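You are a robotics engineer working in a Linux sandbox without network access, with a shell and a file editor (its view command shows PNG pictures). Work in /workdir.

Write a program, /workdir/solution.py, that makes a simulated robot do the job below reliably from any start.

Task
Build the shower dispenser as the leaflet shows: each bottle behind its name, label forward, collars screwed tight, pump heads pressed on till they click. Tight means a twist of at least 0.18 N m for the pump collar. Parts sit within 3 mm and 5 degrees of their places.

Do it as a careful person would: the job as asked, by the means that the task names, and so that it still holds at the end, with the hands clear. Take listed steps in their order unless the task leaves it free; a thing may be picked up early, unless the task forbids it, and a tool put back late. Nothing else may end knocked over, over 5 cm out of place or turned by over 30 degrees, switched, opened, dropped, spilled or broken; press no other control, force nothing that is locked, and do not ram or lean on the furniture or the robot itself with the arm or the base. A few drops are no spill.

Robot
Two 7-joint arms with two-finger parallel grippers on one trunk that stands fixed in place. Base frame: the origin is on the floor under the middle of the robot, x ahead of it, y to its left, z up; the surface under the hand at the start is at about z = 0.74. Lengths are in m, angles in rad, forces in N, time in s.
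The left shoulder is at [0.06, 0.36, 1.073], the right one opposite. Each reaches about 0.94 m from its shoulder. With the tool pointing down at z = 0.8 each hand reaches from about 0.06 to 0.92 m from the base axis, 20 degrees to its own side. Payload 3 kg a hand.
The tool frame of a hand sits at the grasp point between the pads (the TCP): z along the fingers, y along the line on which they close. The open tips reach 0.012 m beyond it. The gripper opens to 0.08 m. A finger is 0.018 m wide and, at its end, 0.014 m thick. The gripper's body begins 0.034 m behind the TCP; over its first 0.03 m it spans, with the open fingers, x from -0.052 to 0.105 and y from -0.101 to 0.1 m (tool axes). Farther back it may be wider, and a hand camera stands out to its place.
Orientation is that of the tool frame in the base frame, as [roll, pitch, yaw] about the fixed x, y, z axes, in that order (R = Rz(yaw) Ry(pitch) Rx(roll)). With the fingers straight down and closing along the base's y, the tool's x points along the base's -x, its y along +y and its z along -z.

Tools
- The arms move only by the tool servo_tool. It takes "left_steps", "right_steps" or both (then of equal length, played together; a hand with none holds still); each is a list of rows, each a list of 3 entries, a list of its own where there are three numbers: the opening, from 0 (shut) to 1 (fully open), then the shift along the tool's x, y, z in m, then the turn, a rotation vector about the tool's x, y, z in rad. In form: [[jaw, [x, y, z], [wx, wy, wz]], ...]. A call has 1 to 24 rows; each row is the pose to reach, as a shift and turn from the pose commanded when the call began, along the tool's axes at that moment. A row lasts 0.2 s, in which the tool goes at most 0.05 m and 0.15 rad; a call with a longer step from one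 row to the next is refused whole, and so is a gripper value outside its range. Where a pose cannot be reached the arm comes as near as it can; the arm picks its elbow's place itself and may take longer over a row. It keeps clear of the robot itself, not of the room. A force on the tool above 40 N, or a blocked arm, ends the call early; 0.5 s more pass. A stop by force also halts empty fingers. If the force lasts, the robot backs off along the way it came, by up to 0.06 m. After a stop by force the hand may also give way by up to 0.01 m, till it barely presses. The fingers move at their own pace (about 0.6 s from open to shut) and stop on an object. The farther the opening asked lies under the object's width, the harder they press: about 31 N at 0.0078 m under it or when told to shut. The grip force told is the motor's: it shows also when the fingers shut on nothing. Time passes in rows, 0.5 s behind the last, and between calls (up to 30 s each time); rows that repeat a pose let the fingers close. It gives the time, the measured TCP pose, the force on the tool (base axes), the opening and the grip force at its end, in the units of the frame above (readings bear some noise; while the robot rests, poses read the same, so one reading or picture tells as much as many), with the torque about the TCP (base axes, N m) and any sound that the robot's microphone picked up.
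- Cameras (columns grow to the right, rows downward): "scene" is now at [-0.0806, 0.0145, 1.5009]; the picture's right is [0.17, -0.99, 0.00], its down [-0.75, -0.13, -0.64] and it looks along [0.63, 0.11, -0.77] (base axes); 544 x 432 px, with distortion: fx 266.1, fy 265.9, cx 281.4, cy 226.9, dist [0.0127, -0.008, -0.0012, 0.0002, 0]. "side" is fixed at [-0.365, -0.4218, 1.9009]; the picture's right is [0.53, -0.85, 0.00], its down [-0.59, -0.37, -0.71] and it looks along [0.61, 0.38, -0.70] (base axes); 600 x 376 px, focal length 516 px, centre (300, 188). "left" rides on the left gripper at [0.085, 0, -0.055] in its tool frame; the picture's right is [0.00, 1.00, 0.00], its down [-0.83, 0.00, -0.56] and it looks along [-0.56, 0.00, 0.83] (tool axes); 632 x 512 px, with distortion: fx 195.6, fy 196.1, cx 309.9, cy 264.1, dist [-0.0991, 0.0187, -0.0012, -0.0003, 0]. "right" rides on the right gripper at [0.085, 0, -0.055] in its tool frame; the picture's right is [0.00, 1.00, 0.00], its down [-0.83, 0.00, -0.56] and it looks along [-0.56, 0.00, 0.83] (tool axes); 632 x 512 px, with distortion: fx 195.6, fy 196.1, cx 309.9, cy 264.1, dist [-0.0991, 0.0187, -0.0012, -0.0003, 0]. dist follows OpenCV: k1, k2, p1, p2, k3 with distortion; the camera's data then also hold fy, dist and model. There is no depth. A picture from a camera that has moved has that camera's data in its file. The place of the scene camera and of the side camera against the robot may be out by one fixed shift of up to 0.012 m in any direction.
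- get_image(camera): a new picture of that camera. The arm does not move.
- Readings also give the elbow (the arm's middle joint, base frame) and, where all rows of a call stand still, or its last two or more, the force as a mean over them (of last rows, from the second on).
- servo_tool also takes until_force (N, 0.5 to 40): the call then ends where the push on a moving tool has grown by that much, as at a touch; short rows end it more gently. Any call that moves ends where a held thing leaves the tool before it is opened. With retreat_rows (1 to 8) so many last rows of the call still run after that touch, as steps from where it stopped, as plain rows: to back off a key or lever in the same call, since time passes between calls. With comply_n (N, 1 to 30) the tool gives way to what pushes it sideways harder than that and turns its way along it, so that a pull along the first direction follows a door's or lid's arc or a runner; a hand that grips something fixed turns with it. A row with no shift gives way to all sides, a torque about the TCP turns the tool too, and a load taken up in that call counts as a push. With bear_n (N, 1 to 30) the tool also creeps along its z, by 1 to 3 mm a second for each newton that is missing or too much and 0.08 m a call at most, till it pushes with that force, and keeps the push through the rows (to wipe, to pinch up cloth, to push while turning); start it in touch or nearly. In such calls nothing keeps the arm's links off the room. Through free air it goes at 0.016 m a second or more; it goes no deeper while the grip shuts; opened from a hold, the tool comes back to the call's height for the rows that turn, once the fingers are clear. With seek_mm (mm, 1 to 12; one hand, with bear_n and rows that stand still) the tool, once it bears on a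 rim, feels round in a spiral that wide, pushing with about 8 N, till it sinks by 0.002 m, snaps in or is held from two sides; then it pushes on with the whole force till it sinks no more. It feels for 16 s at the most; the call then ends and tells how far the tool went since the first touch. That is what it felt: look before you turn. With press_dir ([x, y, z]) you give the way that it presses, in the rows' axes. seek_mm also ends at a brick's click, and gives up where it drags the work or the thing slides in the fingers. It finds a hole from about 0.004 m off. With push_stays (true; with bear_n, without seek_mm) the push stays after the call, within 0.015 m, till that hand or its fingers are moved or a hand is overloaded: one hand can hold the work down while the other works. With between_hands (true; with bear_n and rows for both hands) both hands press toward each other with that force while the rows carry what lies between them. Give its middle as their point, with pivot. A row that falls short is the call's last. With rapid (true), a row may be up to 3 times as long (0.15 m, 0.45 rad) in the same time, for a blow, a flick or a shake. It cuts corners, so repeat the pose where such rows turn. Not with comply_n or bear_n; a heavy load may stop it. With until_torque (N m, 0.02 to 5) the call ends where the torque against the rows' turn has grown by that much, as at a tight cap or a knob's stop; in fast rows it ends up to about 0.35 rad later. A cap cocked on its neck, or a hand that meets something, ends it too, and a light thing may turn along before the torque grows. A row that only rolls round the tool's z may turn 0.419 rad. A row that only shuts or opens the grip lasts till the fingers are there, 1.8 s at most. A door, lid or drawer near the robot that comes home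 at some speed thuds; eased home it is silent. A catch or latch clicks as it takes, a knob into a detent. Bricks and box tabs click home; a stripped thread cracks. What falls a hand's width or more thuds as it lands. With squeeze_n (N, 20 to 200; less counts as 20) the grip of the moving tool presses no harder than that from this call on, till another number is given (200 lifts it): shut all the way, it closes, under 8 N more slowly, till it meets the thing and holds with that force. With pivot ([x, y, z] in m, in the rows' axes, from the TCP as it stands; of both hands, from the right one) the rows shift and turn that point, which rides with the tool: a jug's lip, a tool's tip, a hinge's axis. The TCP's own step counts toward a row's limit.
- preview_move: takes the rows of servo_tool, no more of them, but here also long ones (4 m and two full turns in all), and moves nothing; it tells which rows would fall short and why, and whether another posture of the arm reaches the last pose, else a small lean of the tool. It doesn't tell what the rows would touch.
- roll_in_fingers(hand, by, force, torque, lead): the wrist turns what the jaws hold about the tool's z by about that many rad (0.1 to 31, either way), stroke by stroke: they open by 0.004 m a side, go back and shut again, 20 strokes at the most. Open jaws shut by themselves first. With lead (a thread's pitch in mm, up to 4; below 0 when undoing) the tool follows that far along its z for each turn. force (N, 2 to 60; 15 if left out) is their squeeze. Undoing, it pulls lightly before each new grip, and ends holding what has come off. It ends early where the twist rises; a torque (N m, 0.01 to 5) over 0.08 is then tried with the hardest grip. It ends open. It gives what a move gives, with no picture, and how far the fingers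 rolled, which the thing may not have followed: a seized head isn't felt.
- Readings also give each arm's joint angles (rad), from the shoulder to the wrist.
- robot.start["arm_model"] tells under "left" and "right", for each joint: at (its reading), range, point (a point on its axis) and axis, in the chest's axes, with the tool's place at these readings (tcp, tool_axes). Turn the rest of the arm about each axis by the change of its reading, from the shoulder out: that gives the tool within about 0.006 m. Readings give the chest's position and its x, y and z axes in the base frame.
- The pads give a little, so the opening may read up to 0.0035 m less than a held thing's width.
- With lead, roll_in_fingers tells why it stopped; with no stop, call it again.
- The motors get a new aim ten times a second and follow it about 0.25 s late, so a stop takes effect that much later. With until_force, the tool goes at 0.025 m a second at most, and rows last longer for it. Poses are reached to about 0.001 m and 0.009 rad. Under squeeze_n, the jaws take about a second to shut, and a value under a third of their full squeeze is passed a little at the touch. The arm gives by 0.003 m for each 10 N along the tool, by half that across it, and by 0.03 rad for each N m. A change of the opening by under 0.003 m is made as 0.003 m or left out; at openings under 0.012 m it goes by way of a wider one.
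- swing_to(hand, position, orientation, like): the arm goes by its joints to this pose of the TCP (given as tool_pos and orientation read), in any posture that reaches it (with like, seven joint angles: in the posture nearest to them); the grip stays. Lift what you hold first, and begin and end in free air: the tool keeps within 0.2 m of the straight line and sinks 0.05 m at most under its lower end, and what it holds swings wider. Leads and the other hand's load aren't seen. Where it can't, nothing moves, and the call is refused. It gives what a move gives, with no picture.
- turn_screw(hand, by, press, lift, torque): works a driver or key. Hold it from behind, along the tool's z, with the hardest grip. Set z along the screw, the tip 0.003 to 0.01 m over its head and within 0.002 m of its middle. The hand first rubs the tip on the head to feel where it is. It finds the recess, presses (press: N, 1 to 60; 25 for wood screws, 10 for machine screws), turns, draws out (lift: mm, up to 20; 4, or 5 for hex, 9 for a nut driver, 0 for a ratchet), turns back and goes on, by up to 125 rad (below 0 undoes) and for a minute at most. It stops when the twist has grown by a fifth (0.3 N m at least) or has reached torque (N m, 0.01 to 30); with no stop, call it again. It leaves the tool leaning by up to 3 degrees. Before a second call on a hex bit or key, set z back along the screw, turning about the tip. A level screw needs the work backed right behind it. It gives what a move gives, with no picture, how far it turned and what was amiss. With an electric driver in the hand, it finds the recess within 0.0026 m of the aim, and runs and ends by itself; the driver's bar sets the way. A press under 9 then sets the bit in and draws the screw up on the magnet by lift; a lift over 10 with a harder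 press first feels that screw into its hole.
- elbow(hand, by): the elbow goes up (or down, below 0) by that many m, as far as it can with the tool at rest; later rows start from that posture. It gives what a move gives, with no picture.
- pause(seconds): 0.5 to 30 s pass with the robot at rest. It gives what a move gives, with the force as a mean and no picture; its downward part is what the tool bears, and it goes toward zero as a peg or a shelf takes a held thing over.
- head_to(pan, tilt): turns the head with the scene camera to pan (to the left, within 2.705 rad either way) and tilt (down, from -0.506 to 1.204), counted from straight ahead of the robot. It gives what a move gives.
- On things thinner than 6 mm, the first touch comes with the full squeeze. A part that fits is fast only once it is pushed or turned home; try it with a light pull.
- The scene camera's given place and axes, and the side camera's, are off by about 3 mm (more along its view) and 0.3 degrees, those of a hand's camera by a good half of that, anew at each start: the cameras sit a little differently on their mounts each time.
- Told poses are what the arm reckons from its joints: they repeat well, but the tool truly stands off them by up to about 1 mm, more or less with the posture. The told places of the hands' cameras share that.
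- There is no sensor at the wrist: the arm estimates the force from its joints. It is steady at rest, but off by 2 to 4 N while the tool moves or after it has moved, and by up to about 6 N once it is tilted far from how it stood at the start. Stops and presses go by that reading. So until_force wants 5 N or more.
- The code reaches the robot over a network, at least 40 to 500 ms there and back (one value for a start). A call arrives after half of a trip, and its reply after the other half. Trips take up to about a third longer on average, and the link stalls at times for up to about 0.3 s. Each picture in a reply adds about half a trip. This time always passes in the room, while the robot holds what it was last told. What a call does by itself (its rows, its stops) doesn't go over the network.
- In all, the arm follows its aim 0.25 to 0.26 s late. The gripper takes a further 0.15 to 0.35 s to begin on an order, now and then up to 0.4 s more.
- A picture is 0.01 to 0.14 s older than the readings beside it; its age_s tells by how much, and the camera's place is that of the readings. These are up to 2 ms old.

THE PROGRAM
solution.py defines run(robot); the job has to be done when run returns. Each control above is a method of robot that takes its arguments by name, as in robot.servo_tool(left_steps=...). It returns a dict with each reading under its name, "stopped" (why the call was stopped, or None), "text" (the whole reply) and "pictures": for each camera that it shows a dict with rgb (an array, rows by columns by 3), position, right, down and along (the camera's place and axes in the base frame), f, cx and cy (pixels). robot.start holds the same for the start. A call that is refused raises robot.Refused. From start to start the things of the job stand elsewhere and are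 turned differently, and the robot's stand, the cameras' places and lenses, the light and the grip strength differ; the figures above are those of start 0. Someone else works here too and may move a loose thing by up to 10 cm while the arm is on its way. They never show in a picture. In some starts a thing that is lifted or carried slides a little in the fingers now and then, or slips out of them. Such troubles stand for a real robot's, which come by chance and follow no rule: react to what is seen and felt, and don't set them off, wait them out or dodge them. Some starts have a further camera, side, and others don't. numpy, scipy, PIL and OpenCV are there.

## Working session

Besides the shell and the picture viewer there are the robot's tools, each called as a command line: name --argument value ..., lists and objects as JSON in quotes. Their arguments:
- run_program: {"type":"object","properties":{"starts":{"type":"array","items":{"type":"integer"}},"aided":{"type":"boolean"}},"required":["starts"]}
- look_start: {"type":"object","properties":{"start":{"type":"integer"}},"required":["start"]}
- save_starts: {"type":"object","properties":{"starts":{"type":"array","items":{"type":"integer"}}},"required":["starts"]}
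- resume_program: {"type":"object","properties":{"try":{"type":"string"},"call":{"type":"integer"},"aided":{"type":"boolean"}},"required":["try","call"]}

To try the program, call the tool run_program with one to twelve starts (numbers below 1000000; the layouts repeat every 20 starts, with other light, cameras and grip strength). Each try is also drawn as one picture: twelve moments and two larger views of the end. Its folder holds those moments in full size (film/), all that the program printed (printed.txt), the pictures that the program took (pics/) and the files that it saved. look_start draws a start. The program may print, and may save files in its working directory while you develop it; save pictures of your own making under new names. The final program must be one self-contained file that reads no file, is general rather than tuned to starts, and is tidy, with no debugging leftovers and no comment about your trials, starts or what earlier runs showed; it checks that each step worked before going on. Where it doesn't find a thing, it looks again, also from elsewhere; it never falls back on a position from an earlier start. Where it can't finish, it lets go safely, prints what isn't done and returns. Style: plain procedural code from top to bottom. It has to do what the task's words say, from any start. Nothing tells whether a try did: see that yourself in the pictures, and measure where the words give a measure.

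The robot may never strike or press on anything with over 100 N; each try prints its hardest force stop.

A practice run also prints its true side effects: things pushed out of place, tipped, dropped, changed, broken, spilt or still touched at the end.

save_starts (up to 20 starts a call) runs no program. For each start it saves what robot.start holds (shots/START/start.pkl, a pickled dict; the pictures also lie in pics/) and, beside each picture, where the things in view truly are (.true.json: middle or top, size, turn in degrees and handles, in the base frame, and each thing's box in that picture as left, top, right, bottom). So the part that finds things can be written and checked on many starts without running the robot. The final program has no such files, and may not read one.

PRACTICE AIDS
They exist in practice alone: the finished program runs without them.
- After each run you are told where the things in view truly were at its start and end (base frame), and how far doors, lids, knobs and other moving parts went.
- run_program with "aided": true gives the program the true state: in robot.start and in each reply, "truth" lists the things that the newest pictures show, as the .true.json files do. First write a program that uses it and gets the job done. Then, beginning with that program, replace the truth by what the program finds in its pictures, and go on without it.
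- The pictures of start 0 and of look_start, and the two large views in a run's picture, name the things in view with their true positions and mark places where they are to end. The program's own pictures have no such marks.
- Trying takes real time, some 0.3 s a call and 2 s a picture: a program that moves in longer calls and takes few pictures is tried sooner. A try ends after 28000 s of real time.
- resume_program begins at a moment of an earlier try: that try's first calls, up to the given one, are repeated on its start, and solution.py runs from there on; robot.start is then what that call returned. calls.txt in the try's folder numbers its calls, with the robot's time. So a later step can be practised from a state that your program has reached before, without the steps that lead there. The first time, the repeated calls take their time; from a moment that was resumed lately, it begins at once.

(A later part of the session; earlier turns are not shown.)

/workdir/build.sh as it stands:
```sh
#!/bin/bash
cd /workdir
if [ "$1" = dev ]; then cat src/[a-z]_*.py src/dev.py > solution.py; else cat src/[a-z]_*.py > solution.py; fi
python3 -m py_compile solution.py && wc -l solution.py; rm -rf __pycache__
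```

run_program --starts '[62,69,70,71,72,73]' --aided true

```text
start 62: the program ran to its end; ended at 341 s after 171 calls; force stops 0; side effects: none; picture: runs/022_start62/film.png
truly, at the start (base frame, m): locking bar middle [0.62, 0.05, 0.764], turned -90.0 degrees; square shampoo bottle middle [0.72, 0.3, 0.81], turned -90.0 degrees; dispenser pump middle [0.82, -0.13, 0.808], turned -90.0 degrees; square conditioner bottle middle [0.82, 0.23, 0.81], turned -90.0 degrees; dispenser pump middle [0.82, -0.19, 0.808], turned -90.0 degrees; square shower gel bottle middle [0.832, 0.355, 0.81], turned 2.0 degrees; dispenser pump middle [0.82, -0.25, 0.808], turned -90.0 degrees; pump collar middle [0.73, -0.125, 0.759], turned -90.0 degrees; pump head middle [0.636, -0.125, 0.761], turned -90.0 degrees; pump collar middle [0.739, -0.184, 0.759], turned -84.0 degrees; pump head middle [0.636, -0.191, 0.761], turned -90.0 degrees; pump collar middle [0.739, -0.274, 0.759], turned -63.0 degrees; pump head middle [0.636, -0.257, 0.761], turned -90.0 degrees; letter box lock of flat 6 middle [0.492, -0.56, 1.115], turned to 0.0 degrees (shut 0.0, open 90.0); letter box door of flat 6 middle [0.592, -0.546, 1.132], turned to 0.0 degrees (shut 0.0, open 88.0); letter flap of flat 8 middle [0.592, -0.546, 1.04], turned to -0.0 degrees (shut 0.0, open 80.0)
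truly, at the end (base frame, m): locking bar middle [0.62, 0.05, 0.764], turned -90.0 degrees; square shampoo bottle middle [0.759, 0.118, 0.817], turned -90.0 degrees; dispenser pump middle [0.82, -0.13, 0.808], turned -90.0 degrees; square conditioner bottle middle [0.76, 0.051, 0.817], turned -90.0 degrees; dispenser pump middle [0.82, -0.19, 0.808], turned -90.0 degrees; square shower gel bottle middle [0.76, -0.018, 0.817], turned -90.0 degrees; dispenser pump middle [0.82, -0.25, 0.808], turned -90.0 degrees; pump collar middle [0.73, -0.125, 0.759], turned -90.0 degrees; pump head middle [0.636, -0.125, 0.761], turned -90.0 degrees; pump collar middle [0.739, -0.184, 0.759], turned -84.0 degrees; pump head middle [0.636, -0.191, 0.761], turned -90.0 degrees; pump collar middle [0.739, -0.274, 0.759], turned -63.0 degrees; pump head middle [0.636, -0.257, 0.761], turned -90.0 degrees; letter flap of flat 8 middle [0.592, -0.546, 1.04], turned to -0.0 degrees (shut 0.0, open 80.0); letter box door of flat 8 middle [0.592, -0.546, 1.007], turned to 0.0 degrees (shut 0.0, open 88.0); letter box door of flat 6 middle [0.592, -0.546, 1.132], turned to 0.0 degrees (shut 0.0, open 88.0)
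truly, parts that move: letter box lock of flat 6 turns from 0 (shut) to 90 (open) degrees: 0 at the start, 0 to 0 on the way, 0 at the end; letter box door of flat 6 turns from 0 (shut) to 88 (open) degrees: 0 at the start, 0 to 0 on the way, 0 at the end; letter flap of flat 8 turns from 0 (shut) to 80 (open) degrees: -0 at the start, -0 to -0 on the way, -0 at the end; letter box door of flat 7 turns from 0 (shut) to 88 (open) degrees: 0 at the start, 0 to 0 on the way, 0 at the end; letter flap of flat 7 turns from 0 (shut) to 80 (open) degrees: -0 at the start, -0 to -0 on the way, -0 at the end; letter box door of flat 8 turns from 0 (shut) to 88 (open) degrees: 0 at the start, 0 to 0 on the way, 0 at the end

start 69: the program ran to its end; ended at 255 s after 149 calls; force stops 0; side effects: none; picture: runs/022_start69/film.png
truly, at the start (base frame, m): locking bar middle [0.42, -0.05, 0.764], turned -90.0 degrees; square shampoo bottle middle [0.52, 0.2, 0.81], turned -90.0 degrees; dispenser pump middle [0.62, -0.23, 0.808], turned -90.0 degrees; square conditioner bottle middle [0.62, 0.13, 0.81], turned -90.0 degrees; dispenser pump middle [0.62, -0.29, 0.808], turned -90.0 degrees; square shower gel bottle middle [0.606, 0.257, 0.81], turned -123.0 degrees; dispenser pump middle [0.62, -0.35, 0.808], turned -90.0 degrees; pump collar middle [0.53, -0.225, 0.759], turned -90.0 degrees; pump head middle [0.462, -0.229, 0.761], turned 6.0 degrees; pump collar middle [0.521, -0.306, 0.759], turned 14.0 degrees; pump head middle [0.461, -0.282, 0.761], turned 176.0 degrees; pump collar middle [0.53, -0.357, 0.759], turned -90.0 degrees; pump head middle [0.436, -0.357, 0.761], turned -90.0 degrees; letter flap of flat 8 middle [0.392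, -0.646, 1.04], turned to -0.0 degrees (shut 0.0, open 80.0); letter box door of flat 8 middle [0.392, -0.646, 1.007], turned to 0.0 degrees (shut 0.0, open 88.0); letter box door of flat 6 middle [0.392, -0.646, 1.132], turned to 0.0 degrees (shut 0.0, open 88.0)
truly, at the end (base frame, m): locking bar middle [0.42, -0.05, 0.764], turned -90.0 degrees; square shampoo bottle middle [0.561, 0.019, 0.817], turned -90.0 degrees; dispenser pump middle [0.62, -0.23, 0.808], turned -90.0 degrees; square conditioner bottle middle [0.56, -0.05, 0.817], turned -89.0 degrees; dispenser pump middle [0.62, -0.29, 0.808], turned -90.0 degrees; square shower gel bottle middle [0.56, -0.118, 0.817], turned -89.0 degrees; dispenser pump middle [0.62, -0.35, 0.808], turned -90.0 degrees; pump collar middle [0.53, -0.225, 0.759], turned -90.0 degrees; pump head middle [0.462, -0.229, 0.761], turned 6.0 degrees; pump collar middle [0.521, -0.306, 0.759], turned 14.0 degrees; pump head middle [0.461, -0.282, 0.761], turned 176.0 degrees; pump collar middle [0.53, -0.357, 0.759], turned -90.0 degrees; pump head middle [0.436, -0.357, 0.761], turned -90.0 degrees; letter flap of flat 8 middle [0.392, -0.646, 1.04], turned to -0.0 degrees (shut 0.0, open 80.0); letter box door of flat 8 middle [0.392, -0.646, 1.007], turned to 0.0 degrees (shut 0.0, open 88.0); letter box door of flat 6 middle [0.392, -0.646, 1.132], turned to 0.0 degrees (shut 0.0, open 88.0)
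truly, parts that move: letter flap of flat 8 turns from 0 (shut) to 80 (open) degrees: -0 at the start, -0 to -0 on the way, -0 at the end; letter box door of flat 8 turns from 0 (shut) to 88 (open) degrees: 0 at the start, 0 to 0 on the way, 0 at the end; letter box door of flat 6 turns from 0 (shut) to 88 (open) degrees: 0 at the start, 0 to 0 on the way, 0 at the end; letter box lock of flat 7 turns from 0 (shut) to 90 (open) degrees: 0 at the start, 0 to 0 on the way, 0 at the end; letter flap of flat 7 turns from 0 (shut) to 80 (open) degrees: -0 at the start, -0 to -0 on the way, -0 at the end

start 70: the program ran to its end; ended at 318 s after 178 calls; force stops 0; side effects: none; picture: runs/022_start70/film.png
truly, at the start (base frame, m): locking bar middle [0.52, 0.15, 0.764], turned -90.0 degrees; square shampoo bottle middle [0.62, 0.4, 0.81], turned -90.0 degrees; dispenser pump middle [0.72, -0.03, 0.808], turned -90.0 degrees; square conditioner bottle middle [0.731, 0.328, 0.81], turned 77.0 degrees; dispenser pump middle [0.72, -0.09, 0.808], turned -90.0 degrees; square shower gel bottle middle [0.72, 0.44, 0.81], turned -90.0 degrees; dispenser pump middle [0.72, -0.15, 0.808], turned -90.0 degrees; pump collar middle [0.63, -0.025, 0.759], turned -90.0 degrees; pump head middle [0.536, -0.025, 0.761], turned -90.0 degrees; pump collar middle [0.63, -0.091, 0.759], turned -90.0 degrees; pump head middle [0.565, -0.108, 0.761], turned 97.0 degrees; pump collar middle [0.641, -0.172, 0.759], turned -120.0 degrees; pump head middle [0.54, -0.167, 0.761], turned -94.0 degrees; letter box lock of flat 7 middle [0.662, -0.46, 0.99], turned to 0.0 degrees (shut 0.0, open 90.0); letter flap of flat 8 middle [0.492, -0.446, 1.04], turned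 to -0.0 degrees (shut 0.0, open 80.0); letter box lock of flat 5 middle [0.662, -0.46, 1.115], turned to 0.0 degrees (shut 0.0, open 90.0)
truly, at the end (base frame, m): locking bar middle [0.52, 0.15, 0.764], turned -90.0 degrees; square shampoo bottle middle [0.66, 0.218, 0.817], turned -90.0 degrees; dispenser pump middle [0.72, -0.03, 0.808], turned -90.0 degrees; square conditioner bottle middle [0.66, 0.15, 0.817], turned -89.0 degrees; dispenser pump middle [0.72, -0.09, 0.808], turned -90.0 degrees; square shower gel bottle middle [0.66, 0.082, 0.817], turned -89.0 degrees; dispenser pump middle [0.72, -0.15, 0.808], turned -90.0 degrees; pump collar middle [0.63, -0.025, 0.759], turned -90.0 degrees; pump head middle [0.536, -0.025, 0.761], turned -90.0 degrees; pump collar middle [0.63, -0.091, 0.759], turned -90.0 degrees; pump head middle [0.565, -0.108, 0.761], turned 97.0 degrees; pump collar middle [0.641, -0.172, 0.759], turned -120.0 degrees; pump head middle [0.54, -0.167, 0.761], turned -94.0 degrees; letter flap of flat 8 middle [0.492, -0.446, 1.04], turned to -0.0 degrees (shut 0.0, open 80.0); letter box door of flat 8 middle [0.492, -0.446, 1.007], turned to 0.0 degrees (shut 0.0, open 88.0); letter box door of flat 6 middle [0.492, -0.446, 1.132], turned to 0.0 degrees (shut 0.0, open 88.0)
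truly, parts that move: letter box lock of flat 7 turns from 0 (shut) to 90 (open) degrees: 0 at the start, 0 to 0 on the way, 0 at the end; letter flap of flat 8 turns from 0 (shut) to 80 (open) degrees: -0 at the start, -0 to -0 on the way, -0 at the end; letter box lock of flat 5 turns from 0 (shut) to 90 (open) degrees: 0 at the start, 0 to 0 on the way, 0 at the end; letter flap of flat 7 turns from 0 (shut) to 80 (open) degrees: -0 at the start, -0 to -0 on the way, -0 at the end; letter box door of flat 8 turns from 0 (shut) to 88 (open) degrees: 0 at the start, 0 to 0 on the way, 0 at the end; letter box door of flat 6 turns from 0 (shut) to 88 (open) degrees: 0 at the start, 0 to 0 on the way, 0 at the end

start 71: the program ran to its end; ended at 212 s after 121 calls; force stops 0; side effects: none; picture: runs/022_start71/film.png
truly, at the start (base frame, m): locking bar middle [0.52, 0.1, 0.764], turned -90.0 degrees; square shampoo bottle middle [0.624, 0.316, 0.81], turned -69.0 degrees; dispenser pump middle [0.72, -0.08, 0.808], turned -90.0 degrees; square conditioner bottle middle [0.701, 0.282, 0.81], turned -113.0 degrees; dispenser pump middle [0.72, -0.14, 0.808], turned -90.0 degrees; square shower gel bottle middle [0.706, 0.368, 0.81], turned -146.0 degrees; dispenser pump middle [0.72, -0.2, 0.808], turned -90.0 degrees; pump collar middle [0.63, -0.075, 0.759], turned -90.0 degrees; pump head middle [0.536, -0.075, 0.761], turned -90.0 degrees; pump collar middle [0.63, -0.141, 0.759], turned -90.0 degrees; pump head middle [0.536, -0.141, 0.761], turned -90.0 degrees; pump collar middle [0.63, -0.207, 0.759], turned -90.0 degrees; pump head middle [0.536, -0.207, 0.761], turned -90.0 degrees; letter box door of flat 8 middle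 [0.492, -0.496, 1.007], turned to 0.0 degrees (shut 0.0, open 88.0); letter flap of flat 8 middle [0.492, -0.496, 1.04], turned to -0.0 degrees (shut 0.0, open 80.0); letter box lock of flat 7 middle [0.662, -0.51, 0.99], turned to 0.0 degrees (shut 0.0, open 90.0)
truly, at the end (base frame, m): locking bar middle [0.52, 0.1, 0.764], turned -90.0 degrees; square shampoo bottle middle [0.659, 0.168, 0.817], turned -90.0 degrees; dispenser pump middle [0.72, -0.08, 0.808], turned -90.0 degrees; square conditioner bottle middle [0.66, 0.101, 0.817], turned -90.0 degrees; dispenser pump middle [0.72, -0.14, 0.808], turned -90.0 degrees; square shower gel bottle middle [0.66, 0.032, 0.817], turned -89.0 degrees; dispenser pump middle [0.72, -0.2, 0.808], turned -90.0 degrees; pump collar middle [0.63, -0.075, 0.759], turned -90.0 degrees; pump head middle [0.536, -0.075, 0.761], turned -90.0 degrees; pump collar middle [0.63, -0.141, 0.759], turned -90.0 degrees; pump head middle [0.536, -0.141, 0.761], turned -90.0 degrees; pump collar middle [0.63, -0.207, 0.759], turned -90.0 degrees; pump head middle [0.536, -0.207, 0.761], turned -90.0 degrees; letter flap of flat 8 middle [0.492, -0.496, 1.04], turned to -0.0 degrees (shut 0.0, open 80.0); letter box door of flat 8 middle [0.492, -0.496, 1.007], turned to 0.0 degrees (shut 0.0, open 88.0); letter box door of flat 6 middle [0.492, -0.496, 1.132], turned to 0.0 degrees (shut 0.0, open 88.0)
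truly, parts that move: letter box door of flat 8 turns from 0 (shut) to 88 (open) degrees: 0 at the start, 0 to 0 on the way, 0 at the end; letter flap of flat 8 turns from 0 (shut) to 80 (open) degrees: -0 at the start, -0 to -0 on the way, -0 at the end; letter box lock of flat 7 turns from 0 (shut) to 90 (open) degrees: 0 at the start, 0 to 0 on the way, 0 at the end; letter flap of flat 7 turns from 0 (shut) to 80 (open) degrees: -0 at the start, -0 to -0 on the way, -0 at the end; letter box door of flat 6 turns from 0 (shut) to 88 (open) degrees: 0 at the start, 0 to 0 on the way, 0 at the end

start 72: the program ran to its end; ended at 379 s after 219 calls; force stops 0; side effects: none; picture: runs/022_start72/film.png
truly, at the start (base frame, m): locking bar middle [0.47, 0.05, 0.764], turned -90.0 degrees; square shampoo bottle middle [0.57, 0.3, 0.81], turned -90.0 degrees; dispenser pump middle [0.67, -0.13, 0.808], turned -90.0 degrees; square conditioner bottle middle [0.67, 0.23, 0.81], turned -90.0 degrees; dispenser pump middle [0.67, -0.19, 0.808], turned -90.0 degrees; square shower gel bottle middle [0.67, 0.34, 0.81], turned -90.0 degrees; dispenser pump middle [0.67, -0.25, 0.808], turned -90.0 degrees; pump collar middle [0.58, -0.125, 0.759], turned -90.0 degrees; pump head middle [0.486, -0.125, 0.761], turned -90.0 degrees; pump collar middle [0.593, -0.185, 0.759], turned -156.0 degrees; pump head middle [0.498, -0.171, 0.761], turned -124.0 degrees; pump collar middle [0.58, -0.257, 0.759], turned -90.0 degrees; pump head middle [0.486, -0.257, 0.761], turned -90.0 degrees; letter flap of flat 8 middle [0.442, -0.546, 1.04], turned to -0.0 degrees (shut 0.0, open 80.0); letter box door of flat 6 middle [0.442, -0.546, 1.132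], turned to 0.0 degrees (shut 0.0, open 88.0); letter box door of flat 8 middle [0.442, -0.546, 1.007], turned to 0.0 degrees (shut 0.0, open 88.0)
truly, at the end (base frame, m): locking bar middle [0.47, 0.05, 0.764], turned -90.0 degrees; square shampoo bottle middle [0.61, 0.118, 0.817], turned -89.0 degrees; dispenser pump middle [0.67, -0.13, 0.808], turned -90.0 degrees; square conditioner bottle middle [0.61, 0.05, 0.817], turned -91.0 degrees; dispenser pump middle [0.67, -0.19, 0.808], turned -90.0 degrees; square shower gel bottle middle [0.61, -0.018, 0.817], turned -90.0 degrees; dispenser pump middle [0.67, -0.25, 0.808], turned -90.0 degrees; pump collar middle [0.58, -0.125, 0.759], turned -90.0 degrees; pump head middle [0.486, -0.125, 0.761], turned -90.0 degrees; pump collar middle [0.593, -0.185, 0.759], turned -156.0 degrees; pump head middle [0.498, -0.171, 0.761], turned -124.0 degrees; pump collar middle [0.58, -0.257, 0.759], turned -90.0 degrees; pump head middle [0.486, -0.257, 0.761], turned -90.0 degrees; letter flap of flat 8 middle [0.442, -0.546, 1.04], turned to -0.0 degrees (shut 0.0, open 80.0); letter box door of flat 8 middle [0.442, -0.546, 1.007], turned to 0.0 degrees (shut 0.0, open 88.0); letter box door of flat 6 middle [0.442, -0.546, 1.132], turned to 0.0 degrees (shut 0.0, open 88.0)
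truly, parts that move: letter flap of flat 8 turns from 0 (shut) to 80 (open) degrees: -0 at the start, -0 to -0 on the way, -0 at the end; letter box door of flat 6 turns from 0 (shut) to 88 (open) degrees: 0 at the start, 0 to 0 on the way, 0 at the end; letter box door of flat 8 turns from 0 (shut) to 88 (open) degrees: 0 at the start, 0 to 0 on the way, 0 at the end; letter box lock of flat 7 turns from 0 (shut) to 90 (open) degrees: 0 at the start, 0 to 0 on the way, 0 at the end; letter flap of flat 7 turns from 0 (shut) to 80 (open) degrees: -0 at the start, -0 to -0 on the way, -0 at the end

start 73: the program ran to its end; ended at 340 s after 170 calls; force stops 0; side effects: none; picture: runs/022_start73/film.png
truly, at the start (base frame, m): locking bar middle [0.57, 0.05, 0.764], turned -90.0 degrees; square shampoo bottle middle [0.67, 0.3, 0.81], turned -90.0 degrees; dispenser pump middle [0.77, -0.13, 0.808], turned -90.0 degrees; square conditioner bottle middle [0.77, 0.23, 0.81], turned -90.0 degrees; dispenser pump middle [0.77, -0.19, 0.808], turned -90.0 degrees; square shower gel bottle middle [0.758, 0.331, 0.81], turned 162.0 degrees; dispenser pump middle [0.77, -0.25, 0.808], turned -90.0 degrees; pump collar middle [0.68, -0.125, 0.759], turned -90.0 degrees; pump head middle [0.615, -0.102, 0.761], turned 139.0 degrees; pump collar middle [0.68, -0.191, 0.759], turned -90.0 degrees; pump head middle [0.586, -0.191, 0.761], turned -90.0 degrees; pump collar middle [0.693, -0.272, 0.759], turned -60.0 degrees; pump head middle [0.586, -0.257, 0.761], turned -90.0 degrees; letter box door of flat 8 middle [0.542, -0.546, 1.007], turned to 0.0 degrees (shut 0.0, open 88.0); letter flap of flat 8 middle [0.542, -0.546, 1.04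], turned to -0.0 degrees (shut 0.0, open 80.0); letter box lock of flat 7 middle [0.712, -0.56, 0.99], turned to 0.0 degrees (shut 0.0, open 90.0)
truly, at the end (base frame, m): locking bar middle [0.57, 0.05, 0.764], turned -90.0 degrees; square shampoo bottle middle [0.71, 0.119, 0.817], turned -90.0 degrees; dispenser pump middle [0.77, -0.13, 0.808], turned -90.0 degrees; square conditioner bottle middle [0.71, 0.05, 0.817], turned -90.0 degrees; dispenser pump middle [0.77, -0.19, 0.808], turned -90.0 degrees; square shower gel bottle middle [0.71, -0.018, 0.817], turned -89.0 degrees; dispenser pump middle [0.77, -0.25, 0.808], turned -90.0 degrees; pump collar middle [0.68, -0.125, 0.759], turned -90.0 degrees; pump head middle [0.615, -0.102, 0.761], turned 139.0 degrees; pump collar middle [0.68, -0.191, 0.759], turned -90.0 degrees; pump head middle [0.586, -0.191, 0.761], turned -90.0 degrees; pump collar middle [0.693, -0.272, 0.759], turned -60.0 degrees; pump head middle [0.586, -0.257, 0.761], turned -90.0 degrees; letter flap of flat 8 middle [0.542, -0.546, 1.04], turned to -0.0 degrees (shut 0.0, open 80.0); letter box door of flat 8 middle [0.542, -0.546, 1.007], turned to 0.0 degrees (shut 0.0, open 88.0); letter box door of flat 6 middle [0.542, -0.546, 1.132], turned to 0.0 degrees (shut 0.0, open 88.0)
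truly, parts that move: letter box door of flat 8 turns from 0 (shut) to 88 (open) degrees: 0 at the start, 0 to 0 on the way, 0 at the end; letter flap of flat 8 turns from 0 (shut) to 80 (open) degrees: -0 at the start, -0 to -0 on the way, -0 at the end; letter box lock of flat 7 turns from 0 (shut) to 90 (open) degrees: 0 at the start, 0 to 0 on the way, 0 at the end; letter box door of flat 7 turns from 0 (shut) to 88 (open) degrees: 0 at the start, 0 to 0 on the way, 0 at the end; letter flap of flat 7 turns from 0 (shut) to 80 (open) degrees: -0 at the start, -0 to -0 on the way, -0 at the end; letter box door of flat 6 turns from 0 (shut) to 88 (open) degrees: 0 at the start, 0 to 0 on the way, 0 at the end
```

```bash
cd /workdir && python3 tmp/sum.py '022_*'
```

```text
===== 022_start62 341 #171  END cpu 76
  [bottle 0] 82 #37  TROUBLE INJECTED drop
  [bottle 0] 83 #38  LOSE bottle
  [bottle 0] 94 #45  locate bottle ['(105.8 289.7 21.4 y108 l89.0)']
  [bottle 0] 166 #90  RELAY (-114.6 145.8 22.7 y-10 l90.0)
  [bottle 0] 229 #113  NOT YET bottle (-114.0 144.6 22.6 y-10 l89.6) err [ -8.9 -56.8  23.1] y-173 true tilt 90 cpu 56
  [bottle 0] 229 #113  RELAY (-150.0 200.0 0.0 y40 l0.0)
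  [bottle 0] 289 #141  NOT YET bottle (-149.9 200.4 0.1 y40 l0.1) err [0.3 0.1 0.6] y-0 true tilt 0 cpu 75
    clicks 0
===== 022_start69 255 #149  END cpu 41
  [bottle 2] 133 #82  TROUBLE INJECTED drop
  [bottle 2] 135 #83  LOSE bottle
  [bottle 2] 144 #90  locate bottle ['(-78.5 246.7 17.6 y-52 l89.7)']
  [bottle 2] 153 #93  RELAY (-60.0 200.0 -0.0 y160 l0.0)
  [bottle 2] 208 #121  NOT YET bottle (-58.3 199.7 0.4 y160 l0.2) err [ 0.3  0.2 -0.4] y0 true tilt 0 cpu 40
    clicks 0
===== 022_start70 318 #178  END cpu 52
  [bottle 0] 79 #37  held change [1.3 0.  0.1] [ 0.1 -0.6 -4.4] err [ 1.8 -0.1 -0.2] y-0 true tilt 0
  [bottle 1] 116 #61  TROUBLE INJECTED drop
  [bottle 1] 118 #62  LOSE bottle
  [bottle 1] 127 #69  locate bottle ['(41.3 193.4 18.0 y140 l89.3)']
  [bottle 1] 167 #93  RELAY (-115.0 250.1 18.7 y95 l90.0)
  [bottle 1] 204 #108  held change [3.2 0.2 0.8] [ 0.1 -3.4 -0.4] err [-55.9   0.3  21.9] y-172 true tilt 91
  [bottle 1] 212 #114  held change [-0.4  0.5  1.7] [ 0.  -0.5  0.3] err [-54.4  -0.6  19.2] y136 true tilt 88
  [bottle 1] 220 #120  NOT YET bottle (-117.5 251.1 20.3 y17 l90.8) err [-57.4   0.6  19.8] y-163 true tilt 90 cpu 43
  [bottle 1] 220 #120  RELAY (-105.0 200.0 0.0 y40 l0.0)
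  [bottle 1] 273 #150  NOT YET bottle (-105.7 200.2 0.2 y38 l0.7) err [-1.5 -0.2 -0.3] y0 true tilt 0 cpu 51
    clicks 0
===== 022_start71 212 #121  END cpu 25
  [bottle 0] 83 #41  TROUBLE INJECTED drop
  [bottle 0] 85 #42  LOSE bottle
  [bottle 0] 97 #49  locate bottle ['(100.2 286.8 -0.1 y-50 l0.2)']
    clicks 0
===== 022_start72 379 #219  END cpu 87
  [bottle 0] 68 #37  TROUBLE INJECTED drop
  [bottle 0] 70 #38  LOSE bottle
  [bottle 0] 79 #45  locate bottle ['(78.9 252.1 16.2 y-15 l88.3)']
  [bottle 0] 142 #90  RELAY (-69.6 195.8 18.7 y82 l90.0)
  [bottle 0] 166 #99  HEARD thud
  [bottle 0] 168 #99  TROUBLE stopped in row 10 (left hand): the held thing left the tool; the commanded pose is now the measured one
  [bottle 0] 170 #100  LOSE bottle
  [bottle 0] 179 #108  locate bottle ['(46.4 226.1 19.8 y-67 l88.7)']
  [bottle 0] 189 #111  RELAY (-115.0 250.0 22.7 y90 l90.0)
  [bottle 0] 218 #121  HEARD thud
  [bottle 0] 221 #121  TROUBLE stopped in row 9 (left hand): the held thing left the tool; the commanded pose is now the measured one
  [bottle 0] 222 #122  LOSE bottle
  [bottle 0] 233 #130  locate bottle ['(-18.1 269.5 23.3 y-9 l92.2)']
  [bottle 0] 242 #133  RELAY (-115.0 299.9 22.7 y90 l90.0)
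  [bottle 0] 275 #147  held change [ 0.7 -0.8 -2.4] [-1.2 -0.4 -0.8] err [-56.5   0.9  24.4] y18 true tilt 89
  [bottle 0] 289 #159  NOT YET bottle (-115.1 298.9 23.4 y90 l90.5) err [-55.8   0.2  23.9] y-166 true tilt 90 cpu 77
  [bottle 0] 289 #159  RELAY (-60.0 250.0 0.0 y0 l0.0)
  [bottle 0] 335 #188  NOT YET bottle (-59.8 249.2 0.2 y0 l0.5) err [ 1.4 -1.5  0.8] y0 true tilt 0 cpu 86
    clicks 0
===== 022_start73 340 #170  END cpu 48
  [bottle 1] 124 #59  TROUBLE INJECTED drop
  [bottle 1] 126 #60  LOSE bottle
  [bottle 1] 138 #67  locate bottle ['(87.6 202.2 17.4 y21 l89.2)']
  [bottle 1] 184 #91  RELAY (-114.6 145.8 18.7 y68 l90.0)
  [bottle 1] 236 #114  NOT YET bottle (-114.8 145.7 17.9 y-97 l89.5) err [-10.7 -56.7  17.5] y3 true tilt 90 cpu 41
  [bottle 1] 236 #114  RELAY (-105.0 250.0 0.0 y-0 l0.0)
  [bottle 1] 290 #142  NOT YET bottle (-105.3 249.1 0.3 y-0 l0.0) err [ 0.6  0.7 -0.1] y-0 true tilt 0 cpu 47
    clicks 0
```

```bash
cd /workdir && sed -n '/INJECTED/,$p' runs/022_start72/log.txt | cut -c1-190 | head -90; cat tmp/logs.py
```

```text
  68 #37  TROUBLE INJECTED drop
  70 #38  LOSE bottle
  79 #45  locate bottle ['(78.9 252.1 16.2 y-15 l88.3)']
  88 #48  caddy (-0.0 -0.0 -0.0 y0 l0.0) 0.06 0.68 1.00 
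  88 #48  == install bottle 1 (60.4 180.0 -0.0 y0 l0.3)
  88 #48  pick left cost 0.1 tilt 0 yaw -50 open 50 (-0.0 -0.0 7.0 y0 l0.0)
  92 #51  hover (60.3 179.6 0.0 y0 l0.1) err [ 1.5 -0.1  0.6] y0 true tilt 0
  98 #55  picked open 25.5 37.1
 105 #60  caddy (0.1 0.0 -0.0 y0 l0.0) 0.11 0.60 0.87 
 105 #60  held change [ 0.2 -0.2  0. ] [ 0.  -0.1 -0.8] err [1.1 0.1 0.9] y-0 true tilt 0
 108 #63  caddy (0.1 0.1 -0.0 y-0 l0.0) -0.02 0.74 0.76 
 108 #63  held change [-0.   0.1 -0.1] [ 0.1  0.  -0. ] err [ 1.6 -0.2  1.5] y0 true tilt 0
 112 #65  lowered dz 0.6 [-0.5, -0.4, -0.3]
 116 #69  seen (0.5 -0.1 7.2 y-1 l0.0) 0.78 err [1.7 0.1 0.8] y0 true tilt 0
 116 #69  INSTALLED bottle (0.5 -0.1 7.2 y-1 l0.0) err [1.7 0.1 0.8] y0 true tilt 0 cpu 25
 116 #69  == install bottle 2 (-39.9 250.5 0.2 y-0 l0.2)
 116 #69  pick left cost 0.1 tilt 0 yaw -45 open 50 (0.1 68.1 7.0 y-0 l0.0)
 120 #72  hover (-40.0 250.0 0.2 y1 l0.1) err [1.3 0.3 0.8] y1 true tilt 0
 125 #76  picked open 25.1 36.6
 132 #81  caddy (0.1 0.1 -0.0 y0 l0.0) 0.11 0.62 0.93 
 132 #81  held change [0.1 0.  0. ] [-0.1 -0.1 -1.1] err [2.4 0.5 0.4] y-1 true tilt 0
 136 #84  caddy (0.1 0.0 -0.0 y-0 l0.0) -0.05 0.74 0.77 
 136 #84  held change [ 0.3 -0.1 -0. ] [ 0.  -0.1  0.2] err [2.3 0.3 0.8] y-0 true tilt 0
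 139 #86  lowered dz 0.3 [0.1, 1.3, 0.3]
 142 #90  seen (0.1 67.7 6.8 y-1 l0.1) 0.75 err [ 1.3 -0.1  0.4] y-2 true tilt 0
 142 #90  INSTALLED bottle (0.1 67.7 6.8 y-1 l0.1) err [ 1.3 -0.1  0.4] y-2 true tilt 0 cpu 26
 142 #90  == install bottle 0 (78.9 252.1 16.2 y-15 l88.3)
 142 #90  RELAY (-69.6 195.8 18.7 y82 l90.0)
 142 #90  pick left cost 6.4 tilt 90 yaw 0 open 50 (-69.6 195.8 18.7 y82 l90.0)
 160 #94  hover (79.8 252.2 17.8 y-15 l89.4) err [ 54.1 -22.6  18.4] y9 true tilt 90
 166 #98  picked open 24.9 37.1
 166 #99  HEARD thud
 166 #99  STOP stopped in row 10 (left hand): the held thing left the tool; the commanded pose is now the measured one
 168 #99  TROUBLE stopped in row 10 (left hand): the held thing left the tool; the commanded pose is now the measured one
 170 #100  LOSE bottle
 179 #108  locate bottle ['(46.4 226.1 19.8 y-67 l88.7)']
 189 #111  caddy (0.0 0.1 -0.0 y-0 l0.0) -0.00 0.69 1.00 
 189 #111  == install bottle 0 (46.4 226.1 19.8 y-67 l88.7)
 189 #111  RELAY (-115.0 250.0 22.7 y90 l90.0)
 189 #111  pick left cost 8.6 tilt 90 yaw -90 open 61 (-115.0 250.0 22.7 y90 l90.0)
 210 #115  hover (45.4 228.0 21.6 y-66 l89.2) err [53.6 24.3 22.1] y43 true tilt 90
 216 #119  picked open 38.1 37.0
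 218 #121  HEARD thud
 218 #121  STOP stopped in row 9 (left hand): the held thing left the tool; the commanded pose is now the measured one
 221 #121  TROUBLE stopped in row 9 (left hand): the held thing left the tool; the commanded pose is now the measured one
 222 #122  LOSE bottle
 233 #130  locate bottle ['(-18.1 269.5 23.3 y-9 l92.2)']
 242 #133  caddy (-0.0 0.1 -0.0 y0 l0.0) 0.11 0.66 1.00 
 242 #133  == install bottle 0 (-18.1 269.5 23.3 y-9 l92.2)
 242 #133  RELAY (-115.0 299.9 22.7 y90 l90.0)
 242 #133  pick left cost 7.0 tilt 90 yaw -90 open 50 (-115.0 299.9 22.7 y90 l90.0)
 261 #137  hover (-18.3 268.3 23.4 y-9 l91.4) err [ 9.9 54.6 24. ] y102 true tilt 90
 266 #141  picked open 24.9 36.9
 275 #147  held change [ 0.7 -0.8 -2.4] [-1.2 -0.4 -0.8] err [-56.5   0.9  24.4] y18 true tilt 89
 278 #150  held change [-0. -0. -0.] [-0.   0.   0.1] err [-57.    0.4  23.6] y3 true tilt 90
 281 #153  held change [-0.1  0.   0. ] [ 0.   0.1 -0. ] err [-56.1   0.4  23.8] y2 true tilt 90
 284 #155  lowered dz -4.0 [-2.8, 0.6, 6.5]
 289 #159  seen (-115.1 298.9 23.4 y90 l90.5) 0.73 err [-55.8   0.2  23.9] y-166 true tilt 90
 289 #159  NOT YET bottle (-115.1 298.9 23.4 y90 l90.5) err [-55.8   0.2  23.9] y-166 true tilt 90 cpu 77
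 289 #159  == install bottle 0 (-115.1 298.9 23.4 y90 l90.5)
 289 #159  RELAY (-60.0 250.0 0.0 y0 l0.0)
 289 #159  pick left cost 6.2 tilt 40 yaw -90 open 50 (-60.0 250.0 0.0 y0 l0.0)
 304 #166  hover (-115.5 298.5 20.6 y91 l89.0) err [-56.3  -0.2  21.2] y-165 true tilt 90
 310 #170  picked open 25.3 36.7
 324 #179  held change [0.7 0.2 0.1] [ 0.1 -0.4  0. ] err [ 1.3 -1.1  1.5] y-0 true tilt 1
 328 #182  held change [ 0.2  0.8 -0.1] [ 0.3 -0.1  0.2] err [1.  0.  1.8] y0 true tilt 1
 331 #184  lowered dz 0.6 [1.7, 1.7, -2.8]
 335 #188  seen (-59.8 249.2 0.2 y0 l0.5) 0.78 err [ 1.4 -1.5  0.8] y0 true tilt 0
 335 #188  NOT YET bottle (-59.8 249.2 0.2 y0 l0.5) err [ 1.4 -1.5  0.8] y0 true tilt 0 cpu 86
 335 #188  == install bottle 0 (-59.8 249.2 0.2 y0 l0.5)
 343 #194  pick left cost 0.1 tilt 0 yaw -55 open 50 (0.1 -67.9 7.0 y0 l0.0)
 346 #197  hover (-59.6 250.7 0.2 y2 l0.4) err [ 1.7 -0.   0.7] y2 true tilt 0
 352 #201  picked open 25.7 37.2
 362 #207  caddy (0.2 0.1 -0.0 y0 l0.0) 0.15 0.66 0.80 
 362 #207  held change [ 0.5  0.1 -0. ] [ 0.2 -0.1 -2.5] err [1.6 0.5 1.2] y-1 true tilt 0
 366 #210  caddy (0.1 0.1 -0.0 y0 l0.0) 0.03 0.75 0.55 
 366 #210  held change [-0.3 -0.1  0. ] [-0.   0.1 -0.3] err [1.7 0.2 0.9] y-1 true tilt 0
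 369 #212  lowered dz -4.0 [-1.2, 3.1, 5.6]
 373 #216  seen (0.6 -68.1 7.0 y-1 l0.1) 0.73 err [1.7 0.2 0.5] y-1 true tilt 0
 373 #216  INSTALLED bottle (0.6 -68.1 7.0 y-1 l0.1) err [1.7 0.2 0.5] y-1 true tilt 0 cpu 87
 379 #219  END cpu 87
import pickle,cv2,numpy as np,glob
def load(run):
    f=glob.glob(f'/workdir/runs/{run}/log.pkl')[0]
    return pickle.load(open(f,'rb'))
def pic(e):
    p=dict(e['pic'])
    if 'png' in p: p['rgb']=cv2.imdecode(p['png'],1)
    return p
def mont(ims,cols,out,names=None,scale=1):
    ims=[cv2.resize(np.ascontiguousarray(i),None,fx=scale,fy=scale,interpolation=cv2.INTER_CUBIC) for i in ims]
    for i,n in zip(ims,names or []): cv2.putText(i,n,(3,13),0,0.45,(255,255,0),1)
    H=max(i.shape[0] for i in ims); W=max(i.shape[1] for i in ims)
    ims=[cv2.copyMakeBorder(i,0,H-i.shape[0],0,W-i.shape[1],0) for i in ims]
    while len(ims)%cols: ims.append(np.zeros_like(ims[0]))
    cv2.imwrite(out,np.vstack([np.hstack(ims[i:i+cols]) for i in range(0,len(ims),cols)])[:,:,::-1])
```

```bash
cd /workdir && ./build.sh dev && rm -rf tmp/src_v3 && cp -r src tmp/src_v3
```

```text
1669 solution.py
```

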